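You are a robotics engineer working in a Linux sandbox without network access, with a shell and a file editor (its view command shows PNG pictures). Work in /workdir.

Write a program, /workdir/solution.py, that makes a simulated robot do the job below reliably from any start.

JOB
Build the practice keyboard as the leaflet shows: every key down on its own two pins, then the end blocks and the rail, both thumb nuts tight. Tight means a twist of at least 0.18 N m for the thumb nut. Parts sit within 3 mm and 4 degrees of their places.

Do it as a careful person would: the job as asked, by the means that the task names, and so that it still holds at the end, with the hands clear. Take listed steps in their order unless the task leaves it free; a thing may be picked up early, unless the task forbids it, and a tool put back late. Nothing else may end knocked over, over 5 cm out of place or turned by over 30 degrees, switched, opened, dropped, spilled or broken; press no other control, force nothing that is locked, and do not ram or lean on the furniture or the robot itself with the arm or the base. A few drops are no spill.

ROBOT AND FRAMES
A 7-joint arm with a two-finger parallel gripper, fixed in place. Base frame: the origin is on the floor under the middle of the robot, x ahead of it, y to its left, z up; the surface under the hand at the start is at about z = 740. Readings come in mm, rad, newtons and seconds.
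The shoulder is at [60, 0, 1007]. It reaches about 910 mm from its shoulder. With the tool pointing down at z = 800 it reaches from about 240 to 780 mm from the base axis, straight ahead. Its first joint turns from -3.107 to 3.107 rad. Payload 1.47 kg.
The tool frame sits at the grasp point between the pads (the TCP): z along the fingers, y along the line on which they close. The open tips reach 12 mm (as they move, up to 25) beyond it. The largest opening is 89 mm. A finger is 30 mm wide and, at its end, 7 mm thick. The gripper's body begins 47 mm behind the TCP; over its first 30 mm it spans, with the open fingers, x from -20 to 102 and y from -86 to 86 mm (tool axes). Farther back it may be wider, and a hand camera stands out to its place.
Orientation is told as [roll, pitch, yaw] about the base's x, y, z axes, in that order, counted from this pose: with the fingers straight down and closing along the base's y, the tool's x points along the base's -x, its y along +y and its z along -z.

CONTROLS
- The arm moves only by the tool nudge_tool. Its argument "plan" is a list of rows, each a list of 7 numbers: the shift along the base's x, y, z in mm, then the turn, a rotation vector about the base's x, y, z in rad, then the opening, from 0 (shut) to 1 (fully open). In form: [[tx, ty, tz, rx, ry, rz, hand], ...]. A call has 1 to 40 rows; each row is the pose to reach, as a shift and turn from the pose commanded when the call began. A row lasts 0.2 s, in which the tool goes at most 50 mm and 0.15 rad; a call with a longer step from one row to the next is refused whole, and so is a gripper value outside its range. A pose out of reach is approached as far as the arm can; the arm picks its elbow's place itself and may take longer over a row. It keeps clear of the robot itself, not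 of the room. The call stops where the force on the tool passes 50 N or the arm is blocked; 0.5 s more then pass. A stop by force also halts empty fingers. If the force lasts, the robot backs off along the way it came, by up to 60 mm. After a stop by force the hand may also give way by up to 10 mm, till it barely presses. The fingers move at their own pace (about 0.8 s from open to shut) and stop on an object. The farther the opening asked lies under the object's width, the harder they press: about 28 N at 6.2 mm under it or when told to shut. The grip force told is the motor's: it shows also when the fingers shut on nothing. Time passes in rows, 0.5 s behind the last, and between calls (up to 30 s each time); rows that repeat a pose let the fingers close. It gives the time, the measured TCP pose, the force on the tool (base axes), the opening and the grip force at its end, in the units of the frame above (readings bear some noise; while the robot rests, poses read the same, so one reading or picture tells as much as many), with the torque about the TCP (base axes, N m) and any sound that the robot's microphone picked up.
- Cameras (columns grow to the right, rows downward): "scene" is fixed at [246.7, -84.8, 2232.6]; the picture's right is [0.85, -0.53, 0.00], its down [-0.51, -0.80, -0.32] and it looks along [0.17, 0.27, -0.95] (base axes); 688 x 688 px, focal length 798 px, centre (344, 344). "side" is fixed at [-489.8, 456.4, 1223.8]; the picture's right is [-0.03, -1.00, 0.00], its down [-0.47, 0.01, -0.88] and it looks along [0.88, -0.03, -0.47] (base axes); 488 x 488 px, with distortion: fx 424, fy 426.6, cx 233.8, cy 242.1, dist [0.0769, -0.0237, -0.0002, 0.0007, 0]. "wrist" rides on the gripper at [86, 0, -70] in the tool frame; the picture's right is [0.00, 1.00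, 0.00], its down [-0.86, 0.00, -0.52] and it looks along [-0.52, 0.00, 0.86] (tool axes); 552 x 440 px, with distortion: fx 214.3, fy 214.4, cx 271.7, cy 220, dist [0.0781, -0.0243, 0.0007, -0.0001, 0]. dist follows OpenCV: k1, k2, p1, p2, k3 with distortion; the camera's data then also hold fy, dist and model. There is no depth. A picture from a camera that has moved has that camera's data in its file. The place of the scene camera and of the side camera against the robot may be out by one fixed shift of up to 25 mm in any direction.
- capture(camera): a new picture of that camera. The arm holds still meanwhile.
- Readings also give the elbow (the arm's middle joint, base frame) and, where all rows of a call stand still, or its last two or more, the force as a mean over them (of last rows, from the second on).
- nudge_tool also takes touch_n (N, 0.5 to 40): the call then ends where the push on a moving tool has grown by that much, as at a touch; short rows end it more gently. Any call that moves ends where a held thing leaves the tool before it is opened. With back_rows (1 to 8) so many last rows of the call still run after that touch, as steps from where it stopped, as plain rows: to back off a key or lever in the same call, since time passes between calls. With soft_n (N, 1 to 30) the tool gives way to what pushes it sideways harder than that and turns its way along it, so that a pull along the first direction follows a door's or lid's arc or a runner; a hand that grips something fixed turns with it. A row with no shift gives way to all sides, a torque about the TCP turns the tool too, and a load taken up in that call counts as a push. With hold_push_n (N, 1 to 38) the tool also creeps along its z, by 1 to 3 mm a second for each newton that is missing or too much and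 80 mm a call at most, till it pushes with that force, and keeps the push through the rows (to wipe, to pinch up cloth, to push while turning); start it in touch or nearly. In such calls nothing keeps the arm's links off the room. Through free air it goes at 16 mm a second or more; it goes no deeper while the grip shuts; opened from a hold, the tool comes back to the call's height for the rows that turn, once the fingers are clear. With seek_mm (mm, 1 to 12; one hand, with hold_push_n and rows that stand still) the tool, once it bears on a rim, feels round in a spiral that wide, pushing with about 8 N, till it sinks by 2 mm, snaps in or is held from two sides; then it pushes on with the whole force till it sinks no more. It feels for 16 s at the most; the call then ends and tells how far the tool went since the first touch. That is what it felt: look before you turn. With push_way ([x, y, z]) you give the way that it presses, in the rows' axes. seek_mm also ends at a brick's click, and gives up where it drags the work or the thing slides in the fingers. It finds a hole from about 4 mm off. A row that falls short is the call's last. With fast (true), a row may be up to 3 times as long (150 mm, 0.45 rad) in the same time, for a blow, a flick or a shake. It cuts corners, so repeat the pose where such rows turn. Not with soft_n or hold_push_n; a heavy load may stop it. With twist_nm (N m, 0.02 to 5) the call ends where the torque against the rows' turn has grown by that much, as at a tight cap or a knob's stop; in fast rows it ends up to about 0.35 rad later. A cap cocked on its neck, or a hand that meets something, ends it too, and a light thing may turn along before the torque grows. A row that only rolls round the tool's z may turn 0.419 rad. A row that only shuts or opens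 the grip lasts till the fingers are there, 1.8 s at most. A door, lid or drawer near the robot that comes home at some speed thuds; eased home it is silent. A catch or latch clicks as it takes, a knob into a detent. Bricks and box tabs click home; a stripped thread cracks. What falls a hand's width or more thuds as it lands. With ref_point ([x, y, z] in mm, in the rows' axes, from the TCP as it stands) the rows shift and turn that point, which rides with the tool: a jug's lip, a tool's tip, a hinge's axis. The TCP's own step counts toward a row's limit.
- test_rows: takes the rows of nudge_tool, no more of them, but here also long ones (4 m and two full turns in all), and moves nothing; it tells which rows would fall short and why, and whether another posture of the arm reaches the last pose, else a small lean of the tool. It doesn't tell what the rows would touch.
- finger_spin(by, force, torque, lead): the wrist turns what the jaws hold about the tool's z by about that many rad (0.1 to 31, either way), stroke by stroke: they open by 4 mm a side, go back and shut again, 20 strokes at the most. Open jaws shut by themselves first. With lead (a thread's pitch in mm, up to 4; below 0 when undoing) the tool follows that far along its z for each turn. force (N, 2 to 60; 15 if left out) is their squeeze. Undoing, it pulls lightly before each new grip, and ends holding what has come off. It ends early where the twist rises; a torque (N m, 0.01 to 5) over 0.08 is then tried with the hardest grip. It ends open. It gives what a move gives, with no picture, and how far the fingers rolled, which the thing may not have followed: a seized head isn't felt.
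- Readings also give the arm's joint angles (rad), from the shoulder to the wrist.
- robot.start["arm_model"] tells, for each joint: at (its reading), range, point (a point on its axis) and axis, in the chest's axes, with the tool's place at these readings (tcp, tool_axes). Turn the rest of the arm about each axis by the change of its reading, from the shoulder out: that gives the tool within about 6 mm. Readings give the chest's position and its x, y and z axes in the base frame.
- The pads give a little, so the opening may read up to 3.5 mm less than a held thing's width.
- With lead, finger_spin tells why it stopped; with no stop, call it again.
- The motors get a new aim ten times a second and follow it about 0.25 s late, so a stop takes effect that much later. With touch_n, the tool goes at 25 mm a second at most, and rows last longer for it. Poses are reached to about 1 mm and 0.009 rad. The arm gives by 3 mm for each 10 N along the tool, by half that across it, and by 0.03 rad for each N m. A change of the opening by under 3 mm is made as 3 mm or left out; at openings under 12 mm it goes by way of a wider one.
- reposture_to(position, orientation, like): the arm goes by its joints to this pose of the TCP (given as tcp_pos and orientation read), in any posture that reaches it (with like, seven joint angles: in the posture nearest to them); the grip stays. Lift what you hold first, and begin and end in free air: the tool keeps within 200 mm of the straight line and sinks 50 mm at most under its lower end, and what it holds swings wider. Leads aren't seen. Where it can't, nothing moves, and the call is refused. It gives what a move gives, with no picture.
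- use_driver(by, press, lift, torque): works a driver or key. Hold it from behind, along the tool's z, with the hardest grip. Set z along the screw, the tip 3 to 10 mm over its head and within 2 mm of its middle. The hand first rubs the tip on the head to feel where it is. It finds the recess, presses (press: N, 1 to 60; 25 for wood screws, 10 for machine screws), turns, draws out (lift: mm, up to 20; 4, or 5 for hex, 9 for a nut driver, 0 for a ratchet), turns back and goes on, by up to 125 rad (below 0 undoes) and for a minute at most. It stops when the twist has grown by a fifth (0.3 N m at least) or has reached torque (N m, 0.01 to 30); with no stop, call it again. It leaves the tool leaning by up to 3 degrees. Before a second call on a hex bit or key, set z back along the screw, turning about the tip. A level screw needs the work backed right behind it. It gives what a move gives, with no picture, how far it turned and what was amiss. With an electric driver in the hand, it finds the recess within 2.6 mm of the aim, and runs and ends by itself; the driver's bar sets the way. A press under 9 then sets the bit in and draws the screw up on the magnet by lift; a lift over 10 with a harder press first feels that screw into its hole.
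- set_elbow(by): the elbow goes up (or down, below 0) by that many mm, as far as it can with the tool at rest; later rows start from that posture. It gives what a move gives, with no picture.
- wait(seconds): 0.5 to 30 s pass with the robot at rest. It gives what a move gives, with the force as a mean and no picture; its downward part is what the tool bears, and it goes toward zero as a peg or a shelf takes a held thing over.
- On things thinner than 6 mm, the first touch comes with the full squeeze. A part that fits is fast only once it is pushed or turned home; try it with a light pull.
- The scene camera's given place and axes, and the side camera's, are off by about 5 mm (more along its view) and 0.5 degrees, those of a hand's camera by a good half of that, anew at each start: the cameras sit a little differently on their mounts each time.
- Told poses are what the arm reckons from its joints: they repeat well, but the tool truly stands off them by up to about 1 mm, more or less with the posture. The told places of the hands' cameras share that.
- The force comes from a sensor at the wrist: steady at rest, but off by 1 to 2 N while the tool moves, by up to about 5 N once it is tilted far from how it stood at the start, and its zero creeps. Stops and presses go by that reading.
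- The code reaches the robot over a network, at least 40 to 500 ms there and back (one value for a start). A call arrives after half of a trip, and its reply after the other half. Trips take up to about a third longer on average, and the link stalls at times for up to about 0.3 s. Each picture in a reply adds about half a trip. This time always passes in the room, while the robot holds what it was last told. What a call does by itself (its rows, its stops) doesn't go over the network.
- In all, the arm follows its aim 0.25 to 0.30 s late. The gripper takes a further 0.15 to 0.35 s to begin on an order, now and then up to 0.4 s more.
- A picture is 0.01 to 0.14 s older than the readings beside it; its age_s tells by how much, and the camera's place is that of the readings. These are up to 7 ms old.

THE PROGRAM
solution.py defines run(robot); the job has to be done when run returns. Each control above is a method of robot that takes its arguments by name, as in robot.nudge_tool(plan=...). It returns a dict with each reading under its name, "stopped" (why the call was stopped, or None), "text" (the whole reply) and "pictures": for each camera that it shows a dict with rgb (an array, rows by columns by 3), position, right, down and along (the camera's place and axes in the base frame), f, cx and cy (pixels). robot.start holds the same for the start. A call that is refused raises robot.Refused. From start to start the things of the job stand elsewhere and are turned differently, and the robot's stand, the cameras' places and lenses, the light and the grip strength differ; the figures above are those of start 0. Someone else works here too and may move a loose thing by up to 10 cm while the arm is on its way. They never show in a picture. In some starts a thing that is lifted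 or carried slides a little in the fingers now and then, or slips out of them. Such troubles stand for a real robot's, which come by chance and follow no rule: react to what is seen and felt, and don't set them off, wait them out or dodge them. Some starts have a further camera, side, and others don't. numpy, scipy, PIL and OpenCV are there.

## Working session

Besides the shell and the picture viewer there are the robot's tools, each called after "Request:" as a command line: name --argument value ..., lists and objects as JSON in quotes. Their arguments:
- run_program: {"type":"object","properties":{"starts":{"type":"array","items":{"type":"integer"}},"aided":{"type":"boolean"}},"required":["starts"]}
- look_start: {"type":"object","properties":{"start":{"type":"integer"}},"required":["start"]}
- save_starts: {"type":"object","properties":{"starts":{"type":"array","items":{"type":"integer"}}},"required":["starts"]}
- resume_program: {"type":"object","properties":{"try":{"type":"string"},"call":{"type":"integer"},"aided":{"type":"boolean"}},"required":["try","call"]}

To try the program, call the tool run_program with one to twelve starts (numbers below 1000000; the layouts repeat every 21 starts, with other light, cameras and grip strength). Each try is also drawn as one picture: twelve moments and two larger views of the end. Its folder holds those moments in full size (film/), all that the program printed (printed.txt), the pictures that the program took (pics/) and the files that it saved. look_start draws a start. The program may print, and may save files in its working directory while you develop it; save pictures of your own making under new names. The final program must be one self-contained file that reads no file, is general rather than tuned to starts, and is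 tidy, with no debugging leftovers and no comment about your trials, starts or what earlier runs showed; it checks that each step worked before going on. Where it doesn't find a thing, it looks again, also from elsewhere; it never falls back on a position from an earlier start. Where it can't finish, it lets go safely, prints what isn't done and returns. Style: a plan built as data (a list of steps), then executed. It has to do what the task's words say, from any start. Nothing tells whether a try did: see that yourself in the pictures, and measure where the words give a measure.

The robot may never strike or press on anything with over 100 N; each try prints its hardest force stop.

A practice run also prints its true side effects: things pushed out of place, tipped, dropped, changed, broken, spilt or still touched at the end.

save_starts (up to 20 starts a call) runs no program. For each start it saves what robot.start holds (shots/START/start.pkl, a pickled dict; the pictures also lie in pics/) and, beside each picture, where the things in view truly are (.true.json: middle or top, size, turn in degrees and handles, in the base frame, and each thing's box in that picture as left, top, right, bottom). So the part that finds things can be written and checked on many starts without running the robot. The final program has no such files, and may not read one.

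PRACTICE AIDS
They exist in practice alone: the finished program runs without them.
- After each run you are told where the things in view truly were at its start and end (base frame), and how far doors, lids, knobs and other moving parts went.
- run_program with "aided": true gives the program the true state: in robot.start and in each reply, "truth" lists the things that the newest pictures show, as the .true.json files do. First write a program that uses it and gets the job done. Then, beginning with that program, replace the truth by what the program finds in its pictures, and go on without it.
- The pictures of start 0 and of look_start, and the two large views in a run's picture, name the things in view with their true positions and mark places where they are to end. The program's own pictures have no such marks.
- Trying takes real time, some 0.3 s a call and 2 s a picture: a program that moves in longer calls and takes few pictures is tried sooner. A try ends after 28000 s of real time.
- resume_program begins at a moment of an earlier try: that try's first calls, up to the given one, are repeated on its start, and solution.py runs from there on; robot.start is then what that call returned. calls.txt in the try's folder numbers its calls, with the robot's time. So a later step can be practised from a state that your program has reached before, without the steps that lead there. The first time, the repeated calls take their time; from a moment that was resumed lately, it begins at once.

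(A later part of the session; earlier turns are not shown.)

```bash
cd /workdir && cat src/3_arm.py
```

```text
# ---------------------------------------------------------------------------- the arm

DOWN = np.diag([-1.0, 1.0, -1.0, 1.0])                      # the tool at orientation [0, 0, 0]
FULL_OPENING = 89.0
ROW_SHIFT, ROW_TURN, MOST_ROWS = 45.0, 0.135, 40
CAMERA_MOUNT = pose((86.25, 0, -70), turn_of(np.array([[0, -0.8559, -0.5172], [1, 0, 0], [0, -0.5172, 0.8559]])))


def tip_depth(opening):
    """How far the finger tips reach beyond the TCP; the fingers swing on 55 mm links."""
    return np.sqrt(55.0 ** 2 - (opening / 2 - 9) ** 2) - 30


def hand_boxes(opening):
    """The hand, without its camera, as boxes in the tool frame."""
    inner, tip = opening / 2, tip_depth(opening)
    fingers = [(-16, 16, inner - 0.5, inner + 9, -60, tip + 1), (-21, 21, inner, inner + 16, -60, tip - 18),
               (-24, 24, inner + 2, inner + 44, -80, tip - 40)]
    mirrored = [(x0, x1, -y1, -y0, z0, z1) for x0, x1, y0, y1, z0, z1 in fingers]
    return fingers + mirrored + [(-40, 42, -66, 66, -150, -46)]


@cache
def hand_points(opening, fine=False):
    """Points throughout the hand and its camera; the fine ones also ring the wrist joint, which may be on any side."""
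    boxes = hand_boxes(opening) + [(40, 110, -30, 30, -130, -47), (-50, 50, -50, 50, -260, -150)]
    points = [box_points(box, (box[3] - box[2]) ** 0.6 if fine else 45) for box in boxes]
    return np.vstack(points + [disc(0, 0, -245, radius, 48) for radius in (80, 100, 120) if fine])


def finger_tips(opening):
    return lattice((-15, 15), (-opening / 2 - 7, opening / 2 + 7), [tip_depth(opening)])


class Kinematics:
    """The arm's geometry, to tell beforehand which poses it reaches and how."""

    def __init__(self, start):
        model = start["arm_model"]
        chest = pose(start["chest position"], turn_of(np.array(start["chest axes"]).T))
        self.zero, self.limits = np.array(model["at"]), np.array(model["range"])
        self.points = apply(chest, model["point"])
        self.axes = np.array(model["axis"]) @ chest[:3, :3].T
        self.axes /= norm(self.axes, axis=1, keepdims=True)
        self.tool = chest @ pose(model["tcp"], turn_of(np.array(model["tool_axes"]).T))
        self.shoulder, elbow, wrist = self.points[[1, 3, 5]]
        self.stretch = norm(elbow - self.shoulder) + norm(wrist - elbow)
        x, y, self.wrist_z = apply(inv(self.tool), wrist)
        self.wrist_offset = np.hypot(x, y)

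    def forward(self, joints):
        """The tool's pose, and each joint's point and axis."""
        T, points, axes = np.eye(4), [], []
        for point, axis, angle in zip(self.points, self.axes, joints - self.zero):
            points.append(T[:3, :3] @ point + T[:3, 3])
            axes.append(T[:3, :3] @ axis)
            turn = pose(turn=axis * angle)
            turn[:3, 3] = point - turn[:3, :3] @ point
            T = T @ turn
        return T @ self.tool, np.array(points), np.array(axes)

    def spare_reach(self, T):
        x, y, z = apply(inv(T), self.shoulder)
        return self.stretch - np.hypot(np.hypot(x, y) - self.wrist_offset, z - self.wrist_z)

    def polar(self, T):
        """Bearing and radius from the shoulder, height, wrist twist, and the lean about the tool's x and y."""
        x, y = T[:2, 3] - self.shoulder[:2]
        bearing = np.arctan2(y, x)
        R = T @ DOWN
        axis = np.cross(R[2, :3], (0, 0, 1))
        lean = axis / (norm(axis) + 1e-12) * np.arctan2(norm(axis), R[2, 2])
        twist = wrap(np.pi + bearing - yaw_of(R @ pose(turn=-lean)))
        return np.array([bearing, np.hypot(x, y), T[2, 3], twist, -lean[0], lean[1]])

    def from_polar(self, bearing, radius, height, twist=0.0, lean_x=0.0, lean_y=0.0):
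        return (flat(*self.shoulder[:2], 0, bearing) @ flat(radius, 0, height, np.pi - twist) @ DOWN
                @ pose(turn=(lean_x, lean_y, 0)))

    def within_reach(self, bearing, radius, *others):
        """As from_polar, but drawn in towards the shoulder as far as the arm's length requires."""
        while radius > 300 and self.spare_reach(self.from_polar(bearing, radius, *others)) < 9:
            radius -= 5
        return self.from_polar(bearing, radius, *others)

    def closer(self, joints, T, mobility, rows=6):
        """One step from these joint angles towards the pose (with rows=3, its place only), and the miss before it."""
        tool, points, axes = self.forward(joints)
        low, high = self.limits[:, 0] + 0.07, self.limits[:, 1] - 0.07
        miss = np.r_[(T - tool)[:3, 3] / 300, turn_of(T @ inv(tool))][:rows]
        mobility = mobility * np.where((joints <= low) | (joints >= high), 0.02, 1)
        rates = np.vstack([np.cross(axes, tool[:3, 3] - points).T / 300, axes.T])[:rows] * mobility
        step = mobility * (rates.T @ np.linalg.solve(rates @ rates.T + 1e-5 * np.eye(rows), miss))
        return np.clip(joints + step * 0.4 / max(np.abs(step).max(), 0.4), low, high), np.abs(miss).max()

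    def solve(self, T, last=0.0):
        """Joint angles that reach T with the elbow well up, or None.

        The last joint has a gap in its range. There it keeps to the side of the angle last, and
        the elbow swings aside to make up for what is missing.
        """
        if self.spare_reach(T) < 7:
            return None
        bearing, _, _, twist, _, _ = self.polar(T)
        other = twist - np.sign(twist) * 2 * np.pi
        twists = [other, twist] if abs(twist) > 3.05 and last * twist < 0 else [twist, other][:1 + (abs(twist) > 2.4)]
        for twist, swing in product(twists, (0, 1, 1.6) if abs(twist) > 2.8 else (0,)):
            swing *= np.sign(twist)
            joints = np.array([bearing + swing, 0.4, -swing, 1.5, 0, 1.1, np.clip(twist, -2.98, 2.98)])
            for _ in range(50):
                joints, miss = self.closer(joints, T, np.array([1, 1, 0.15, 1, 1, 1, 1]))
                if miss < 1e-3:
                    break
            if miss < 1e-3 and abs(joints[2] + swing) < 0.9 and abs(joints[1] * np.sin(joints[2])) < 0.7:
                return joints
        return None

    def postures(self, start, end):
        """Joint angles by which the arm gets from one posture to another while the TCP stays about the latter's."""
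        goal, postures = self.forward(end)[0], []
        for joints in np.linspace(start, end, int(np.abs(end - start).max() / 0.9) + 2)[1:]:
            for _ in range(8):
                joints, _ = self.closer(joints, goal, np.array([1, 1, 1, 1, 0.1, 0.1, 0.1]), 3)
            postures.append(joints)
        return postures


class Arm:
    """Moves the tool. tool is where it was measured, aim where it is commanded to be."""

    def __init__(self, robot):
        self.robot = robot
        self.kinematics = Kinematics(robot.start)
        self.hand = 1.0
        self.note(robot.start)

    def note(self, reply):
        self.reply = reply
        self.tool = pose(reply["tcp_pos"], Rotation.from_euler("xyz", reply["orientation"]).as_rotvec()) @ DOWN
        self.aim = self.tool
        self.joints = np.array(reply["joint angles"])
        self.opening = reply["gripper_width"]

    def follow(self, poses, **options):
        """Runs through the poses, a row each; tells whether nothing stopped it."""
        for first in range(0, len(poses), MOST_ROWS):
            rows = poses[first:first + MOST_ROWS]
            plan = [[*map(float, (T - self.aim)[:3, 3]), *map(float, turn_of(T @ inv(self.aim))), self.hand]
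                    for T in rows]
            self.note(self.robot.nudge_tool(plan=plan, **options))
            shift, turn = norm((self.tool - rows[-1])[:3, 3]), norm(turn_of(self.tool @ inv(rows[-1])))
            if self.reply["stopped"] or "out of reach" in self.reply["text"] and (shift > 3 or turn > 0.03):
                return False
            if shift < 2.5 and turn < 0.02:
                self.aim = between(rows[-1], self.tool, 0.25)
        return True

    @staticmethod
    def rows(start, end, step=ROW_SHIFT):
        count = int(max(norm((end - start)[:3, 3]) / step, norm(turn_of(end @ inv(start))) / ROW_TURN)) + 1
        return [between(start, end, (i + 1) / count) for i in range(count)]

    def move(self, *targets, step=ROW_SHIFT):
        """Goes straight from target to target through free air."""
        poses = [self.aim]
        for target in targets:
            poses += self.rows(poses[-1], target, step)
        if not self.follow(poses[1:]):
            raise Trouble(f"a move was stopped: {self.reply['stopped'] or 'out of reach'}")

    def feel_to(self, target, force, step=5.0):
        """Goes straight to the target; tells whether it got there without a touch of that force."""
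        return self.follow(self.rows(self.aim, target, step), touch_n=force)

    def rise_to(self, height, step=ROW_SHIFT):
        bearing, radius, now, *turns = self.kinematics.polar(self.aim)
        if now < height - 1:
            stages = min(now + 30, height), height
            self.move(*(self.kinematics.within_reach(bearing, radius, z, *turns) for z in stages), step=step)

    def settle(self, target, spots, within):
        """Closes in on the target till the spots (tool frame) are that near to their places.

        The arm leaves out steps of under a millimetre or half a degree, so it backs off and
        comes in again, a little differently each time.
        """
        for k in range(14):
            miss = norm((apply(target, spots) - apply(self.tool, spots))[:, :2], axis=1)
            if (miss < np.multiply(within, 1 + 0.05 * k)).all() and abs((self.tool - target)[2, 3]) < 1.2:
                return
            away = pose((2.2 * np.cos(2.4 * k), 2.2 * np.sin(2.4 * k), 1.5)) @ target
            self.move(away @ pose(turn=(0, 0, (0.013 + 0.001 * k) * (-1) ** k)), target, step=10)

    def aim_jaws(self, opening):
        """Sets the opening that the next rows ask for."""
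        self.hand = float(np.clip(opening / FULL_OPENING, 0, 1))

    def jaws(self, opening):
        self.aim_jaws(opening)
        self.follow([self.aim] * 2)

    def path(self, target, height, inward):
        """Up to the height, round the shoulder with the wrist inside its range, and down."""
        start, end = self.kinematics.polar(self.aim), self.kinematics.polar(target)
        start[3] = self.joints[6] + wrap(start[3] - self.joints[6])
        joints = self.kinematics.solve(target, self.joints[6])
        if joints is None:
            raise Trouble("a pose is out of reach")
        end[3] = joints[6] + wrap(end[3] - joints[6])
        start[2] = end[2] = max(height, min(start[2], end[2]))
        stations = [start, end]
        if inward:
            radius = max(min(start[1], end[1]) - inward, 300)
            stations[1:1] = [np.r_[s[0], radius, s[2:]] for s in (start, end)]
        marks = [self.aim, self.kinematics.within_reach(*start)]
        for a, b in zip(stations, stations[1:]):
            swing, out, _, twist, *lean = b - a
            turn = abs(swing - twist) + norm(lean)
            count = int(max(np.hypot(swing * max(a[1], b[1]), out) / ROW_SHIFT, turn / ROW_TURN)) + 1
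            marks += [self.kinematics.within_reach(*(a + (b - a) * (i + 1) / count)) for i in range(count)]
        return [row for a, b in zip(marks, marks[1:]) for row in self.rows(a, b)] + self.rows(marks[-1], target, 25)

    def reposture(self, joints):
        """Goes to about these joint angles; tells whether it did."""
        tool = self.kinematics.forward(joints)[0]
        orientation = Rotation.from_matrix((tool @ DOWN)[:3, :3]).as_euler("xyz")
        try:
            self.note(self.robot.reposture_to(position=tool[:3, 3].tolist(), orientation=orientation.tolist(),
                                              like=joints.tolist()))
        except self.robot.Refused:
            return False
        return not self.reply["stopped"]

    def solids(self):
        """The arm and the hand as (pose, boxes), for what they hide."""
        points = np.vstack([self.kinematics.forward(self.joints)[1][[0, 1, 3, 5]], apply(self.tool, (0, 0, -100))])
        links = np.vstack([np.linspace(a, b, 6) for a, b in zip(points, points[1:])])
        return [(np.eye(4), [np.repeat(point, 2) + (-85, 85) * 3 for point in links]),
                (self.tool, hand_boxes(self.opening))]
```

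```bash
cd /workdir && sed -n 1,430p src/4_build.py
```

```text
# ---------------------------------------------------------------------------- the work

NOMINAL_TABLE = 740.0
HEADROOM = 63.0                 # of the travelling TCP over the studs: what it holds clears them
HOLD = pose(turn=(0, 0, -np.pi / 2)) @ DOWN                 # the tool on a part, camera to the rear
PLAY = 12.0                     # how much wider than a part the jaws open
CROWDED = 0.1                   # the share of the table under the fingers that may look taken up
FOUND = 0.3                     # the least support for a part that lies anyhow
INLAND = 150.0                  # so far from the table's edge a part is put down, if there is room
MOST_DOUBTS = 3                 # so often a part that stands proud is pressed before it is taken off again
LOOKOUTS = ((0.75, 380), (-0.75, 380), (0, 330), (0.75, 600), (-0.75, 600), (0.35, 480), (-0.35, 480))
FAR_LOOKS = ((0, 0.55), (0, 0.8), (0, 1.0), (0, 1.2), (2.7, 0), (-2.7, 0), (1.6, 0), (-1.6, 0))     # twists, leans
THREAD_TOP, NUT_PITCH = 64.0, 1.0
NUT_TORQUES = (0.28,) * 4 + (0.25,) * 3 + (0.22,) * 4       # asked for in turn, as weak fingers slip


def grip_on(shape):
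    """The tool's pose in the frame of a part that it holds for fitting."""
    return pose((0, shape.grip_y, shape.grip_z + tip_depth(shape.width))) @ HOLD


def backed_off(tool, distance):
    """The pose above this one from which the open jaws come down without moving across their line."""
    return pose(distance * (np.array([0, 0, 1]) - tool[2, 1] * tool[:3, 1])) @ tool


def end_grip(shape, rest, slack=0.0):
    """The tool's pose in the frame of a part that lies like this, leaning towards its foot; and the width.

    A quarter turn about the line on which the jaws close stands the part on that foot.
    """
    if shape is THUMB_NUT:
        lean, y, beyond = np.radians(62), 0, 1
    else:
        lean, y, beyond = np.pi / 4, -shape.foot * shape.half_length / 2, 0
    body = apply(rest, shape.body(2))
    section = body[np.abs(body[:, 1] - y) < 10]
    left, right = section[:, 0].min(), section[:, 0].max()
    bottom = section[(section[:, 0] < left + 1) | (section[:, 0] > right - 1), 2].min()
    tool = flat(0, 0, 0, np.pi * (shape.foot < 0)) @ pose(turn=(lean + slack, 0, 0)) @ HOLD
    corner = (left + right) / 2, y + shape.foot * beyond, max(bottom + 1, 3)
    tool[:3, 3] = corner - apply(tool, (-15, 0, tip_depth(right - left)))
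    return inv(rest) @ tool, right - left


@dataclass(eq=False)
class Grip:
    shape: Shape
    part: np.ndarray            # where the part is before it is taken
    tool: np.ndarray            # where the tool is as the jaws shut
    opening: float              # of the jaws as they come down
    width: float                # of the jaws once they have shut
    sitting: np.ndarray         # the part's pose in the tool frame once it is held
    rest: np.ndarray            # the resting pose that it can be put down in
    traced: bool = False        # whether the camera follows the part's edges in the hand


@dataclass(eq=False)
class Step:
    name: str
    shape: Shape
    seat: np.ndarray            # the part's pose on the key bed
    pin_top: float              # the highest thing that it goes on to
    engaged: float              # with its underside lower than this it is on all its pins
    under_fingers: float        # the highest thing that the finger tips come down over
    doubts: int = 0             # how often it was not found down in its seat


class Builder:
    def __init__(self, robot, plan):
        self.robot, self.plan, self.arm = robot, plan, Arm(robot)
        self.kinematics = self.arm.kinematics
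        pictures = robot.start["pictures"]
        self.green = {name: table_colour(pictures[name]["rgb"]) for name in ("scene", "wrist")}
        self.scene_camera = told_pose(pictures["scene"])
        self.mount = CAMERA_MOUNT
        self.level = NOMINAL_TABLE
        self.bed = self.leaflet = None
        self.table = None                                   # a grid of spots on the table
        self.free = np.zeros((CELLS, CELLS), bool)          # where the table was last seen bare
        self.ever_free = np.zeros((CELLS, CELLS), bool)     # where it was seen bare at some time
        self.relief = np.zeros((CELLS, CELLS))              # how high the things on the table stand
        self.loose = []                                     # (shape, pose) of parts seen upright on the table
        self.astray = None                                  # (shape, last known pose) of a part that may lie anyhow
        self.done = []                                      # steps whose parts are on the bed
        self.held = None                                    # the Grip of what is in the hand
        self.failed_grips = []                              # the tool's poses in the last grips, if these failed

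    @property
    def skyline(self):
        """The height of the tallest thing on the table but the leaflet."""
        tops = [self.level + STUD_TOP]
        if self.astray:
            tops.append(apply(self.astray[1], self.astray[0].body())[:, 2].max())
        return max(tops)

    def table_map(self):
        """A map that is 1 on the table and 0 off it."""
        table = np.zeros((CELLS, CELLS), np.uint8)
        table[cells(self.table)] = 1
        return table

    def under_bed(self, margin):
        x, y = np.add(BED_HALF, margin)
        return cells(apply(self.bed, box_points((-x, x, -y, y, 0, 0), 2))[:, :2])

    def clutter(self):
        """Which spots of the table are under or next to broad things that are not of the kit."""
        covered = self.table_map() * ~self.ever_free
        covered[self.under_bed(25)] = 0
        return cv2.dilate(cv2.erode(covered, np.ones((13, 13))), np.ones((23, 23)))[cells(self.table)] > 0

    def surfaces(self, with_loose):
        """Points on the table and on what is known to stand on it, and their colours."""
        sheet = lattice(np.arange(-LEAFLET_HALF, LEAFLET_HALF, 3), np.arange(0, 1, 0.01))[:, [0, 1, 1]]
        pins = (PINS[:, None] + lattice((-2, 0, 2), (-2, 0, 2), (0, -4, -8))).reshape(-1, 3)
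        things = [(on_level(self.table, self.level), np.where(self.clutter(), "any", "green")),
                  (apply(self.bed, pins), "any")]
        for shape, T in [(KEY_BED, self.bed)] + [(step.shape, self.bed @ step.seat) for step in self.done]:
            things.append((apply(T, shape.skin[0]), shape.skin[2]))
        if with_loose:
            things += [(apply(T, shape.skin[0]), "any") for shape, T in self.loose]
            if self.leaflet is not None:
                things.append((apply(self.leaflet, sheet * (1, LEAFLET_RUN, LEAFLET_RISE)), "any"))
        return (np.vstack([points for points, _ in things]),
                np.concatenate([np.broadcast_to(np.array(colours, object), len(points)) for points, colours in things]))

    def map_relief(self, with_loose):
        points, _ = self.surfaces(with_loose)
        self.relief[:] = 0
        np.maximum.at(self.relief, cells(points[:, :2]), points[:, 2])

    # ------------------------------------------------------------------ looking

    def scene_view(self):
        picture = self.robot.capture(camera="scene")["pictures"]["scene"]
        view = View(picture, self.scene_camera, self.green["scene"])
        view.solids += self.arm.solids()
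        return view

    def wrist_view(self):
        picture = self.robot.capture(camera="wrist")["pictures"]["wrist"]
        tool = told_pose(picture) @ inv(CAMERA_MOUNT)       # its axes are told more finely than the tool's
        tool[:3, 3] = self.arm.tool[:3, 3]
        self.arm.tool = tool
        view = View(picture, tool @ self.mount, self.green["wrist"], tool)
        view.solids.append((tool, hand_boxes(self.arm.opening)))
        return view

    def aimed_at(self, point, twist, lean, distance):
        """The tool pose from which the wrist camera looks at the point, or None if it can't be had."""
        bearing = self.kinematics.polar(pose(point))[0]
        tool = self.kinematics.from_polar(bearing, 0, 0, twist, 0, lean)
        tool[:3, 3] += point - apply(tool @ self.mount, (0, 0, distance))
        return tool if tool[2, 3] > self.skyline + 38 and self.can_take(tool) else None

    def lookouts(self):
        """Goes to one high place over the table after another, to see it from elsewhere."""
        middle = self.kinematics.polar(pose(np.r_[self.table.mean(0), 0]))[0]
        for swing, radius in LOOKOUTS:
            tool = self.kinematics.from_polar(middle + swing, radius, self.level + 310, lean_y=0.45)
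            if self.can_take(tool):
                self.travel(tool)
                yield

    def survey(self):
        """Finds the leaflet and the key bed, and calibrates both cameras on the bed."""
        scene = self.scene_view()
        self.table = table_spots(scene, self.level)
        best, places = 0, self.lookouts()
        while True:
            score, leaflet = find_leaflet(scene, self.level, self.table[(self.table % 24 == 8).all(1)])
            if score > max(best, 0.7):
                best, self.leaflet = score, leaflet
            beds = search(scene, KEY_BED, self.level, self.table)
            if beds and best > 0.88:
                break
            if next(places, "none left"):
                if beds:
                    break
                raise Trouble("the key bed is not to be seen")
            scene = self.scene_view()
        self.bed = beds[0][1]
        if self.twisted():
            self.straighten(self.arm.aim)
        self.calibrate_wrist()
        rough = self.bed @ inv(beds[0][1]) @ scene.camera

        def arrange(x):
            scene.camera = self.bed @ nudged(x) @ inv(self.bed) @ rough
            return self.bed

        arm, scene.solids = scene.solids, []
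        adjust([scene], KEY_BED, arrange, (5, 5, 20, 0.8, 0.8, 2), (4, 2.5, 1.5))
        self.scene_camera, scene.solids = scene.camera, arm
        self.table = table_spots(scene, self.level)
        score, leaflet = find_leaflet(scene, self.level, self.table[(self.table % 24 == 8).all(1)])
        if score > 0.7:
            self.leaflet = leaflet
        self.take_stock(scene)

    def take_stock(self, scene):
        """Notes the parts and the bare table; while parts are missing, with the arm in other places too."""
        places = islice(self.lookouts(), 4)
        while True:
            self.remember(scene, self.table)
            self.note_free(scene)
            if len(self.loose) >= len(self.plan) or next(places, "none left"):
                return
            scene = self.scene_view()

    def spot_bed(self, view, within):
        """The key bed's pose by a search of a wrist view, or None."""
        spots = self.bed[:2, 3] + lattice(*[np.arange(-within, within + 1, 5)] * 2)
        for level in self.level + np.array([0, 15, -15, 30, -30, 50, -50]):
            for _, T in search(view, KEY_BED, level, spots)[:1]:
                T, share = refine(view, KEY_BED, T, (8, 8, 12, 0.7, 0.7, 4), (10, 6, 4, 2.5, 1.5))
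                if share > 0.5:
                    return T
        return None

    def calibrate_wrist(self):
        """Finds how the wrist camera sits on the hand, and the bed's pose, from several sides."""
        views, seen = [], []
        for twist, lean in ((-2.3, 0), (-1.3, 0.45), (-0.4, -0.1), (0.4, 0.4), (1.3, 0), (2.3, 0.45)):
            aims = (self.aimed_at(apply(self.bed, (0, 0, BOARD_TOP)), twist, lean, distance)
                    for distance in range(210, 400, 20))
            tool = next((aim for aim in aims if aim is not None), None)
            if tool is None:
                continue
            self.travel(tool)
            view = self.wrist_view()
            bed = self.spot_bed(view, 150)
            if bed is not None:
                self.bed = levelled(bed, bed[2, 3])
                views.append(view)
                seen.append(inv(view.camera) @ bed)
        if len(views) < 4:
            raise Trouble("the wrist camera does not see the key bed well enough")
        rough = self.bed

        def arrange(x):
            for view in views:
                view.camera = view.tool @ CAMERA_MOUNT @ nudged(x[:6])
            return rough @ nudged(np.r_[x[6:9], 0, 0, x[9]])

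        def mismatch(x):
            bed, corners = arrange(x), KEY_BED.body(300)
            return np.r_[np.concatenate([(apply(view.camera @ T, corners) - apply(bed, corners)).ravel()
                                         for view, T in zip(views, seen)]), x[:6] / 3]

        guess = least_squares(mismatch, np.zeros(10), loss="soft_l1").x
        self.bed, x, share = adjust(views, KEY_BED, lambda x: arrange(guess + x),
                                    (3, 3, 3, 0.5, 0.5, 0.5, 3, 3, 3, 1), (4, 2.5, 1.5, 1.5))
        if share < 0.5:
            raise Trouble("the wrist camera's views of the key bed do not agree")
        self.mount = CAMERA_MOUNT @ nudged((guess + x)[:6])
        self.level = self.bed[2, 3]
        # The pictures tell least about how far back along the fingers the camera sits; a touch tells that.
        error = self.touch(self.bed @ pose((0, 30, BOARD_TOP + BOARD_BEVEL)))
        if abs(error) > 6:
            raise Trouble("the key bed is not felt where it is seen")
        self.mount = pose((0, 0, -error)) @ self.mount
        self.bed, self.level = raised(self.bed, error), self.level + error

    def on_bed(self, T, margin=0):
        return (np.abs(apply(inv(self.bed), T[:3, 3])[:2]) < np.add(BED_HALF, margin)).all()

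    def remember(self, view, spots, kinds=KINDS):
        """Notes the loose parts of these kinds that the view shows, in place of older sightings of them."""
        found = [(shape, T) for shape, T in find_parts(view, kinds, self.level, spots) if not self.on_bed(T)]
        self.loose = found + [(shape, T) for shape, T in self.loose if all(apart(T, new) > 20 for _, new in found)]

    def sightings(self, shape):
        """Where a part of this shape was seen; when these give out, it looks again and from elsewhere."""
        def noted():
            while any(kind is shape for kind, _ in self.loose):
                index = min((i for i, (kind, _) in enumerate(self.loose) if kind is shape),
                            key=lambda i: apart(self.loose[i][1], self.bed))
                yield self.loose.pop(index)[1]

        yield from noted()
        self.remember(self.scene_view(), self.table)
        yield from noted()
        for _ in self.lookouts():
            self.remember(self.scene_view(), self.table)
            yield from noted()
        for _ in self.lookouts():
            self.remember(self.wrist_view(), self.table, [shape])
            yield from noted()

    def measure_loose(self, view, shape, near):
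        """The exact pose of the part that lies nearest to a sighting, or None."""
        spots = near[:2, 3] + lattice(*[np.arange(-180, 181, 3)] * 2)
        found = [T for _, T in find_parts(view, [shape], self.level, spots) if not self.on_bed(T)]
        for T in sorted(found, key=lambda T: apart(T, near)):
            ways = [T, T @ flat(0, 0, 0, np.pi)] if shape is END_BLOCK else [T]
            fits = [refine(view, shape, way, ON_TABLE) for way in ways]
            T, share = fits[0]
            if shape is END_BLOCK:
                holes = [view.chance_at("hole", apply(fit, disc(0, 57, 31, 2))).mean() for fit, _ in fits]
                T, share = fits[np.argmax(holes)]
                share *= max(holes) > max(0.25, 2 * min(holes))
            if share > 0.45:
                return levelled(T, self.level)
        return None

    def measure_held(self, view):
        """Measures how the part sits between the fingers, where it may have slid; tells whether the view shows it."""
        shape, guess = self.held.shape, self.held.sitting
        edges = in_sight(view, shape, view.tool @ guess).sum()
        T, firm = refine(view, shape, view.tool @ guess, FIRM_IN_JAWS, (6, 3, 1.5, 1.5))
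        best = max(firm + 0.12, 0.5)
        starts = lattice((0, -8, 8, -16, 16), (0, -5, -10), (0, -0.09, 0.09, -0.2, 0.2, -0.35, 0.35))
        starts = sorted(starts, key=lambda start: norm(start * (1, 0.8, 70)))
        for along, up, pitch in starts[:0 if firm > 0.84 else 2 if firm > 0.72 else None]:
            if best > max(0.8, firm + 0.12):
                break
            slid = pose((along, 0, -up), (0, pitch, 0)) @ guess
            seen, share = refine(view, shape, view.tool @ slid, LOOSE_IN_JAWS, (9, 5, 2.5, 1.5, 1.5))
            share *= min(in_sight(view, shape, seen).sum() / max(edges, 1), 1)
            if share > best:
                self.held.sitting, best = inv(view.tool) @ seen, share + 0.03
        if self.held.sitting is guess and firm > 0.55:
            # The grip tells height and pitch better than a picture does: only the hole's line of sight is taken.
            seen = inv(view.tool) @ T
            hole, eye, up = (0, shape.holes[0], shape.height), self.mount[:3, 3], guess[:3, 2]
            sight, seen = apply(seen, hole) - eye, guess @ flat(0, 0, 0, yaw_of(inv(guess) @ seen))
            expected = apply(seen, hole) - eye
            seen[:3, 3] += sight * (expected @ up) / (sight @ up) - expected
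            self.held.sitting = seen
        return self.held.sitting is not guess

    def measure_bed(self, view):
        """Follows the key bed, which is loose and may have been moved; tells whether the view shows it."""
        keyboard = assembled((step.shape, step.seat) for step in self.done)

        def guesses():
            yield self.bed, (3, 2, 1.5, 1.5)
            yield self.bed, (12, 8, 5, 3, 2, 1.5)
            spots = self.bed[:2, 3] + lattice(*[np.arange(-150, 151, 7)] * 2)
            yield search_bed(view, keyboard, self.level, spots)[1], (10, 6, 4, 2.5, 1.5, 1.5)

        for guess, reaches in guesses():
            T, share = refine(view, keyboard, raised(guess, self.level - guess[2, 3]), ON_BED, reaches)
            if share > 0.62:
                self.bed = levelled(T, T[2, 3])
                return True
        return False

    def find_bed(self):
        """Finds the key bed again, from farther off and from several sides."""
        for twist, lean in ((0, 0), (1.5, 0.2), (-1.5, 0.2), (2.6, 0), (0, 0.4)):
            aims = (self.aimed_at(self.bed[:3, 3], twist, lean, distance) for distance in (330, 290, 380))
            tool = next((aim for aim in aims if aim is not None), None)
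            if tool is not None:
                self.travel(tool)
                if self.measure_bed(self.wrist_view()):
                    return
        raise Trouble("the key bed is not to be seen")

    def look_around(self, point):
        """Wrist views of the point from up to four sides."""
        views, eyes = [], []
        for distance, lean in product((230, 290, 360), (-0.15, -0.4, 0.1, 0.4, 0.9)):
            for twist in (0.8, 2.3, -0.8, -2.3, 0, 1.55, -1.55):
                tool = self.aimed_at(point, twist, lean, distance) if len(eyes) < 4 else None
                if tool is not None:
                    eye = apply(tool, self.mount[:3, 3]) - point
                    if all(norm(eye / norm(eye) - other) > 0.55 for _, other, _ in eyes):
                        eyes.append((twist, eye / norm(eye), tool))
        self.arm.aim_jaws(FULL_OPENING)
        for _, _, tool in sorted(eyes, key=lambda eye: eye[0] * np.sign(-self.arm.joints[6])):
            self.travel(tool)
            views.append(self.wrist_view())
        return views

    def suspects(self, shape):
        """Places where the scene camera shows something of this shape's colours that is not accounted for."""
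        for _ in self.lookouts():
            scene = self.scene_view()
            self.note_free(scene)
            clues = Clues(scene, *self.surfaces(True))
            strength = np.zeros((CELLS, CELLS), np.float32)
            strength[cells(self.table)] = clues.for_any_of(shape, on_level(self.table, self.level + 10))
            blur = shape.half_length / GRID / 3
            strength = cv2.GaussianBlur(np.maximum(strength, 0), (0, 0), blur)[cells(self.table)]
            for _ in range(2):
                spot = self.table[strength.argmax()]
                strength[norm(self.table - spot, axis=1) < 150] = 0
                yield flat(*spot, self.level)

    def hunt(self, views, shape, near):
        """Notes what else the views show about the pose near; gives the support and pose of the part among it."""
        if apart(near, self.bed) < 300:
            any(self.measure_bed(view) for view in views)
        spots = self.table[norm(self.table - near[:2, 3], axis=1) < 230]
        for view in views[::2]:
            self.remember(view, spots, [kind for kind in KINDS if kind is not shape])
        for view in views:
            self.note_free(view)
        self.map_relief(False)
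        known = self.surfaces(True)
        return Hunt([Clues(view, *known) for view in views], shape, self.relief, self.level).best_about(near)

    def find_astray(self):
        """The pose of the part that has gone astray, however it lies, and a view of it."""
        shape, last = self.astray
        for near in chain([last], islice(self.suspects(shape), 6)):
            for _ in range(3):
                views = self.look_around(np.r_[near[:2, 3], self.level + 15])
                if len(views) < 2:
                    break
                score, T = self.hunt(views, shape, near)
                if score < FOUND:
                    break
                if apart(T, near) < 70:
                    rest, T, down = shape.nearest_rest(T, self.level)
                    if shape.other_faces and rest is not shape.standing and not shape.propped(T, down):
                        T = tell_way_up(views, shape, T, self.level)
                    self.astray = shape, T
                    return T, max(views, key=lambda view: -view.camera[2, 2])
                near = T
        self.astray, self.loose = None, []
        raise Trouble(f"the {shape.name} is nowhere to be seen")

    # ------------------------------------------------------------------ getting about

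    def clearance(self, points):
```

```bash
cd /workdir && sed -n 430,760p src/4_build.py
```

```text
    def clearance(self, points):
        """How far the points stay from the leaflet."""
        if self.leaflet is None:
            return np.inf
        x, y, z = apply(inv(self.leaflet), points).T
        before = (z * LEAFLET_RUN - y * LEAFLET_RISE) / np.hypot(LEAFLET_RUN, LEAFLET_RISE)
        return np.max([np.abs(x) - LEAFLET_HALF, before, z - LEAFLET_RISE, y - LEAFLET_RUN - 60], axis=0).min()

    def can_take(self, tool, opening=FULL_OPENING, margin=15):
        """Whether the arm reaches the pose and stays clear of the leaflet in it."""
        if self.clearance(apply(tool, hand_points(round(opening)))) < margin:
            return False
        joints = self.kinematics.solve(tool)
        if joints is None:
            return False
        elbow, wrist = self.kinematics.forward(joints)[1][[3, 5]]
        return self.clearance(np.linspace(elbow, wrist, 6)) > 75

    def carried_points(self):
        """Points of the hand and of what it holds, in the tool frame."""
        if not self.held:
            return hand_points(FULL_OPENING)
        return np.vstack([hand_points(round(self.arm.opening)), apply(self.held.sitting, self.held.shape.body())])

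    def free_way(self, target):
        """The rows of the shortest way to the pose that is clear of the leaflet and high over the studs."""
        points, ends = self.carried_points(), (self.arm.aim, target)
        wanted = min(25, *(self.clearance(apply(T, points)) - 3 for T in ends))
        hanging = max(T[2, 3] - apply(T, points)[:, 2].min() for T in self.arm.path(target, 0, 0))
        height = self.skyline + max(HEADROOM, 18 + hanging)
        for extra, inward in ((0, 0), (0, 40), (0, 100), (60, 0), (60, 100), (0, 200), (0, 400), (200, 0), (200, 200)):
            poses = self.arm.path(target, height + extra, inward)
            if all(self.clearance(apply(T, points)) > wanted and self.kinematics.spare_reach(T) > 2 for T in poses):
                return poses
        raise Trouble("no free way was found")

    def twisted(self):
        """Whether the arm has swung its elbow far aside or turned its wrist over."""
        joints = self.kinematics.solve(self.arm.aim, self.arm.joints[6])
        if joints is None:
            return False
        shoulder, _, upper_arm, _, forearm, _, _ = np.abs(joints - self.arm.joints)
        return max(shoulder, upper_arm, forearm * (abs(joints[5]) > 0.3)) > 0.8

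    def straighten(self, tool):
        """Brings the arm into its usual posture, as little above the pose as leaves it room for that."""
        bearing, radius, height, twist, *lean = self.kinematics.polar(tool)
        points = self.carried_points()
        for lift, reach in product((20, 60, 120, 200, 300), (radius, 480)):
            joints = self.kinematics.solve(self.kinematics.from_polar(bearing, reach, height + lift, twist, *lean),
                                           self.arm.joints[6])
            if joints is None:
                continue
            postures = self.kinematics.postures(self.arm.joints, joints)
            swept = [apply(self.kinematics.forward(posture)[0], points)
                     for a, b in zip([self.arm.joints] + postures, postures) for posture in np.linspace(a, b, 7)]
            lowest, nearest = min(self.skyline + 10, swept[0][:, 2].min() - 2), min(15, self.clearance(swept[0]) - 2)
            if np.min(swept, (0, 1))[2] > lowest and self.clearance(np.vstack(swept)) > nearest:
                if all(self.arm.reposture(posture) for posture in postures):
                    return

    def travel(self, target):
        """Takes the tool, and what it holds, to the pose."""
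        for attempt in range(5):
            arrived = self.arm.follow(self.free_way(target))
            if self.arm.reply["stopped"]:
                raise Trouble(f"the way was cut short: {self.arm.reply['stopped']}")
            if arrived and (attempt > 1 or not self.twisted()):
                return
            self.straighten(target if apart(target, self.arm.aim) < 60 else self.arm.aim)
        raise Trouble("the arm does not get there")

    # ------------------------------------------------------------------ picking up

    def over(self, tool):
        """The pose at travel height from which the tool comes down to this one."""
        station = self.kinematics.polar(tool)
        station[2] = max(station[2] + 45, self.skyline + HEADROOM)
        return self.kinematics.within_reach(*station)

    def crowding(self, view, T):
        """Gives the function that tells how much of the table under the low parts of a hand near T is taken up."""
        spots = on_level(T[:2, 3] + lattice(*[np.arange(-300, 301, 4)] * 2), self.level)
        green = spots[view.chance_at("green", spots) > 0.9, :2]
        table = Delaunay(cv2.convexHull(green.astype(np.float32))[:, 0])

        def share(tool, opening):
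            points = apply(tool, np.vstack([box_points(box, 6) for box in hand_boxes(opening + 3)[:6]]))
            points = points[points[:, 2] < self.level + 33]
            points[:, 2] = self.level
            counted = view.shows(points) & (table.find_simplex(points[:, :2]) >= 0)
            return np.mean(counted * view.chance_at("not green", points))

        return share

    def can_grip(self, tool, opening):
        """Whether the hand can come down to the pose without meeting the keyboard or the leaflet."""
        if any(norm((tool - T)[:3, 3]) < 12 and abs(tool[:3, 1] @ T[:3, 1]) > 0.95 for T in self.failed_grips):
            return False
        points = apply(tool, hand_points(round(opening), True))
        return ((points[:, 2] > self.relief[cells(points[:, :2])]).all()
                and all(self.can_take(T, opening, 8) for T in (tool, raised(tool, 35), self.over(tool))))

    def handy_grips(self, shape, T, rest=UPRIGHT):
        """The grips that bring a part that rests like this a step nearer to its seat.

        An upright part is taken as it is fitted; one that has toppled is taken so that it can be
        stood on its foot; one that stands is taken so that it can be laid down upright. The nut
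        is turned by a little less, as the hand is so near the table, and tips the rest of the way.
        """
        slack = np.radians(10) * (shape is THUMB_NUT)
        if rest is UPRIGHT:
            tool, width, play, goal, most_twist = grip_on(shape), shape.width, PLAY, UPRIGHT, np.pi
            sitting = inv(tool)
        elif rest is shape.standing:
            (tool, width), play, goal, most_twist = end_grip(shape, UPRIGHT, slack), 2 * PLAY, UPRIGHT, 2.6
            sitting = inv(end_grip(shape, UPRIGHT)[0])
        else:
            (tool, width), play, goal, most_twist = end_grip(shape, rest), PLAY, shape.standing, 2.6
            sitting = inv(end_grip(shape, rest, slack)[0])
        ways = [(abs(self.kinematics.polar(way @ tool)[3]), way) for way in shape.ways(T)
                if tilt_of(way @ inv(rest)) < 0.05]
        return (Grip(shape, way, way @ tool, width + play, width, sitting, goal)
                for twist, way in sorted(ways, key=lambda way: way[0])
                if twist <= most_twist and self.can_grip(way @ tool, width + play))

    def reaching_grip(self, shape, T, rest, crowding):
        """A grip just to move a part that is too far off, hemmed in, or on top of something.

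        The hand takes it by an end and leans; where that is not enough it comes a little askew,
        and the jaws turn the part as they shut.
        """
        place, body = T @ inv(rest), apply(rest, shape.body(4))
        end, holds = max(body[:, 1].max() - 20, 0), []
        for y in sorted({0, end / 3, -end / 3, 2 * end / 3, end, -end}, key=abs):
            section = body[np.abs(body[:, 1] - y) < 15]
            (left, _, bottom), (right, _, top) = section.min(0), section.max(0)
            depths = np.linspace(max(bottom + 3.5, top - 28), top - 6, 1 if place[2, 3] < self.level + 1 else 3)
            holds += [((left + right) / 2, y, z, right - left) for z in depths]
        holds.sort(key=lambda hold: round(hold[2] / 4))
        if shape is THUMB_NUT and abs(rest[2, 2]) > 0.9:
            turns, rolls, skews = np.arange(0, 2 * np.pi, np.pi / 12), [0], [0]
        else:
            turns, rolls, skews = (0, np.pi), np.radians(np.arange(-15, 16, 5)), np.radians(np.arange(-42, 43, 7))
        roll_scale = 0.14 if shape is BLACK_KEY else 0.2
        tilts = sorted(product(np.radians(np.arange(0, 61, 6)), rolls, skews),
                       key=lambda tilt: norm(np.divide(tilt, (0.9, roll_scale, 0.4))))
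        best, least, patience = None, np.inf, 300
        for (lean, roll, skew), (x, y, z, width), turn in product(tilts, holds, turns):
            def placed(roll, skew):
                tool = flat(0, 0, 0, turn + skew) @ pose(turn=(0, roll, 0)) @ pose(turn=(lean, 0, 0)) @ HOLD
                tool[:2, 3] = (x, y) - apply(tool, (-5, 0, tip_depth(width) - 8))[:2]
                tool[2, 3] = z - apply(tool, finger_tips(width))[:, 2].min()
                return tool

            tool = placed(roll, skew)
            if self.kinematics.spare_reach(raised(place @ tool, 35)) < 9:
                continue
            across, sideways, depth = apply(inv(tool), body).T
            sideways = sideways[(np.abs(across) < 22) & (depth < tip_depth(width) + 2)]
            opening = max(np.ptp(sideways), width) + PLAY
            if opening > FULL_OPENING:
                continue
            tool = place @ tool @ pose((0, (sideways.max() + sideways.min()) / 2, 0))
            tool = raised(tool, max(0, self.level + 3 - apply(tool, finger_tips(opening))[:, 2].min()))
            taken_up = crowding(tool, opening)
            if taken_up < least - 0.03 and self.can_grip(tool, opening):
                best, least = Grip(shape, T, tool, opening, width, inv(placed(0, 0)) @ rest, rest), taken_up
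            patience -= best is not None
            if least < CROWDED or not patience:
                break
        if best is None:
            raise Trouble("it lies out of reach")
        return best

    def examine(self, shape, T):
        """Looks closely at a sighting; gives the part's exact pose, or None if it isn't there, and the view."""
        self.arm.aim_jaws(FULL_OPENING)
        for _ in range(3):
            grip = next(self.handy_grips(shape, T), None)
            if grip:
                tool = self.over(grip.tool)
            else:
                aims = (self.aimed_at(T[:3, 3], twist, lean, distance) for distance in (220, 260, 310, 380)
                        for twist, lean in FAR_LOOKS)
                tool = next((aim for aim in aims if aim is not None), None)
                if tool is None:
                    return None, None
            self.travel(tool)
            view = self.wrist_view()
            found = self.measure_loose(view, shape, T)
            if found is None or apart(found, T) < 20 and (shape is not END_BLOCK or found[:2, 1] @ T[:2, 1] > 0):
                break
            T = found
        return found, view

    def locate(self, shape):
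        """The exact pose of an upright part of this shape, and a view of it."""
        first = None
        for sighting in self.sightings(shape):
            first = sighting if first is None else first
            T, view = self.examine(shape, sighting)
            if T is not None:
                return T, view
        self.astray = shape, self.bed if first is None else first
        raise Trouble(f"no {shape.name} is to be seen upright on the table")

    def take(self, grip):
        """Shuts the jaws on a part and lifts it."""
        shape, tool = grip.shape, grip.tool
        others = [(kind, T) for kind, T in self.loose if apart(T, grip.part) > 20]
        least, most, grip.traced = 6, grip.opening - 4, not self.astray
        self.arm.aim_jaws(grip.opening)
        if grip.traced:
            self.loose = [(shape, grip.part)] + others
        self.travel(self.over(tool))
        self.arm.move(backed_off(tool, 35), step=25)
        if grip.traced:
            spread = ROUND_ON_TABLE if shape is THUMB_NUT else ON_TABLE
            seen, share = refine(self.wrist_view(), shape, grip.part, spread)
            if share < 0.45:
                raise Trouble("it is no longer where it was seen")
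            tool = levelled(seen, self.level) @ inv(grip.part) @ tool
            self.arm.move(backed_off(tool, 33), step=10)
            least, most = grip.width - 5.5, max(grip.width + 2.5, grip.opening - PLAY - 2)
        self.failed_grips = self.failed_grips[-2:] + [tool]
        if not self.arm.feel_to(tool, 6):
            raise Trouble("the fingers met something on their way down")
        self.arm.jaws(0)
        if not least < self.arm.opening < most:
            raise Trouble(f"the grip is {self.arm.opening:.0f} mm wide instead of {grip.width:.0f}")
        grip.sitting = pose((inv(tool) @ self.arm.tool)[:3, 3] * (-1, 0, -1)) @ grip.sitting
        if self.astray and not self.arm.feel_to(raised(self.arm.aim, 30), 8):
            raise Trouble("it does not come up freely")
        self.held, self.loose, self.astray, self.failed_grips = grip, others, None, []
        self.arm.move(raised(self.arm.aim, 10), step=5)
        self.arm.move(raised(tool, 42), self.over(tool), step=25)
        self.held_view()

    def held_view(self):
        """A wrist view, and whether the held part could be measured in it."""
        view = self.wrist_view()
        if self.arm.opening < 6:
            raise Trouble("it has slipped out of the fingers")
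        measured = self.held.traced and self.measure_held(view)
        view.solids.append((view.tool @ self.held.sitting, grown(self.held.shape.boxes, 3)))
        return view, measured

    def note_free(self, view, near=None):
        """Notes which spots of the table the view shows bare and which taken up."""
        spots = self.table if near is None else self.table[norm(self.table - near[:2, 3], axis=1) < 170]
        points = on_level(spots, self.level)
        shown = view.shows(points)
        self.free[cells(spots[shown])] = view.chance_at("green", points[shown]) > 0.5
        self.ever_free |= self.free

    def setting_down(self, T):
        """The tool's pose for letting go of the held part at T, with the fingers clear of the table."""
        tool = T @ inv(self.held.sitting)
        tips = apply(tool, np.vstack([finger_tips(self.held.width), finger_tips(self.held.width + PLAY)]))
        return raised(tool, max(0, self.level + 2.5 - tips[:, 2].min()))

    def room(self, places):
        """How much bare table there is round the held part at each of the places (x, y, yaw)."""
        half_width, half_length, _ = np.abs(apply(self.held.rest, self.held.shape.body())).max(0)
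        free = self.free.copy()
        free[self.under_bed(5)] = False
        room = cv2.distanceTransform(cv2.medianBlur(free.astype(np.uint8), 3), cv2.DIST_L2, 5) * GRID - half_width
        along = np.c_[-np.sin(places[:, 2]), np.cos(places[:, 2])]
        return np.min([room[cells(places[:, :2] + y * along)] for y in np.linspace(-1, 1, 13) * half_length], axis=0)

    def free_place(self):
        """A bare place (x, y, yaw) for the held part, if possible one from which it can be taken handily."""
        shape, rest = self.held.shape, self.held.rest
        wanted, farthest = (90, 590) if rest is shape.standing else (30, 680)
        radii = norm(self.table - self.kinematics.shoulder[:2], axis=1)
        middles = self.table[(radii > 330) & (radii < farthest) & self.free[cells(self.table)]
                             & (self.table % (2 * GRID) == 0).all(1)]
        places = np.vstack([np.c_[middles, np.full(len(middles), yaw)] for yaw in np.arange(0, 2 * np.pi, np.pi / 18)])
        room = self.room(places)
        places, room = places[room > 12], room[room > 12]
        bearing = np.arctan2(*(places[:, :2] - self.kinematics.shoulder[:2]).T[::-1])
        hand = rest @ inv(self.held.sitting) @ DOWN
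        twist = np.abs(wrap(np.pi + bearing - places[:, 2] - yaw_of(hand)))
        easiest = 0.7 if hand[2, 0] < -0.4 else 0           # leaning straight outwards would stretch the wrist
        inland = cv2.distanceTransform(self.table_map(), cv2.DIST_L2, 5)[cells(places[:, :2])] * GRID
        order = np.argsort(750 * np.maximum(1 - room / wanted, 0) + 3 * np.maximum(INLAND - inland, 0)
                           + 70 * np.abs(twist - easiest)
                           + 0.6 * norm(places[:, :2] - self.arm.tool[:2, 3], axis=1))
        for handy, (x, y, yaw) in product((True, False), places[np.r_[order[:1500:3], order[1500:40000:47]]]):
            T = flat(x, y, self.level, yaw) @ rest
            if (self.can_grip(self.setting_down(T), self.held.width + PLAY)
                    and (not handy or next(self.handy_grips(shape, T, rest), None))):
                return x, y, yaw
        raise Trouble("there is no free place to put it down")

    def put_down(self):
        """Puts the held part down on a bare place of the table; gives its pose there."""
        shape = self.held.shape
        scene = self.scene_view()
        scene.solids.append((self.arm.tool @ self.held.sitting, grown(shape.boxes, 12)))
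        self.note_free(scene)
        for _ in range(8):
            x, y, yaw = self.free_place()
            spot = flat(x, y, self.level, yaw) @ self.held.rest
            self.travel(self.over(self.setting_down(spot)))
            view, _ = self.held_view()
            view.solids.append((view.tool @ self.held.sitting, grown(shape.boxes, 10)))
            self.note_free(view, spot)
            tool = self.setting_down(spot)
            if self.room(np.array([(x, y, yaw)]))[0] < 10 or not self.can_grip(tool, self.held.width + PLAY):
                continue
            self.arm.move(self.over(tool), step=25)
            if self.arm.feel_to(raised(tool, 25), 4):
                self.arm.feel_to(raised(tool, -6), 4, 1.5)
            down = (self.arm.tool - tool)[2, 3] < 11
            if down:
                self.arm.jaws(self.arm.opening + PLAY)
                self.held, self.astray = None, (shape, spot)
            self.arm.move(raised(self.arm.aim, 25), self.over(tool), step=15)
            if down:
                return spot
            self.free[cells(apply(spot, shape.body(2))[:, :2])] = False
        raise Trouble("it can't be put down")

    def best_grip(self, shape, T, rest, view):
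        """A handy grip on a part on the table if there is one with room for the fingers, else a reaching one."""
        view.solids.append((T, grown(shape.boxes, 3)))
        crowding = self.crowding(view, T)
        for grip in self.handy_grips(shape, T, rest):
            if crowding(grip.tool, grip.opening) < CROWDED:
```

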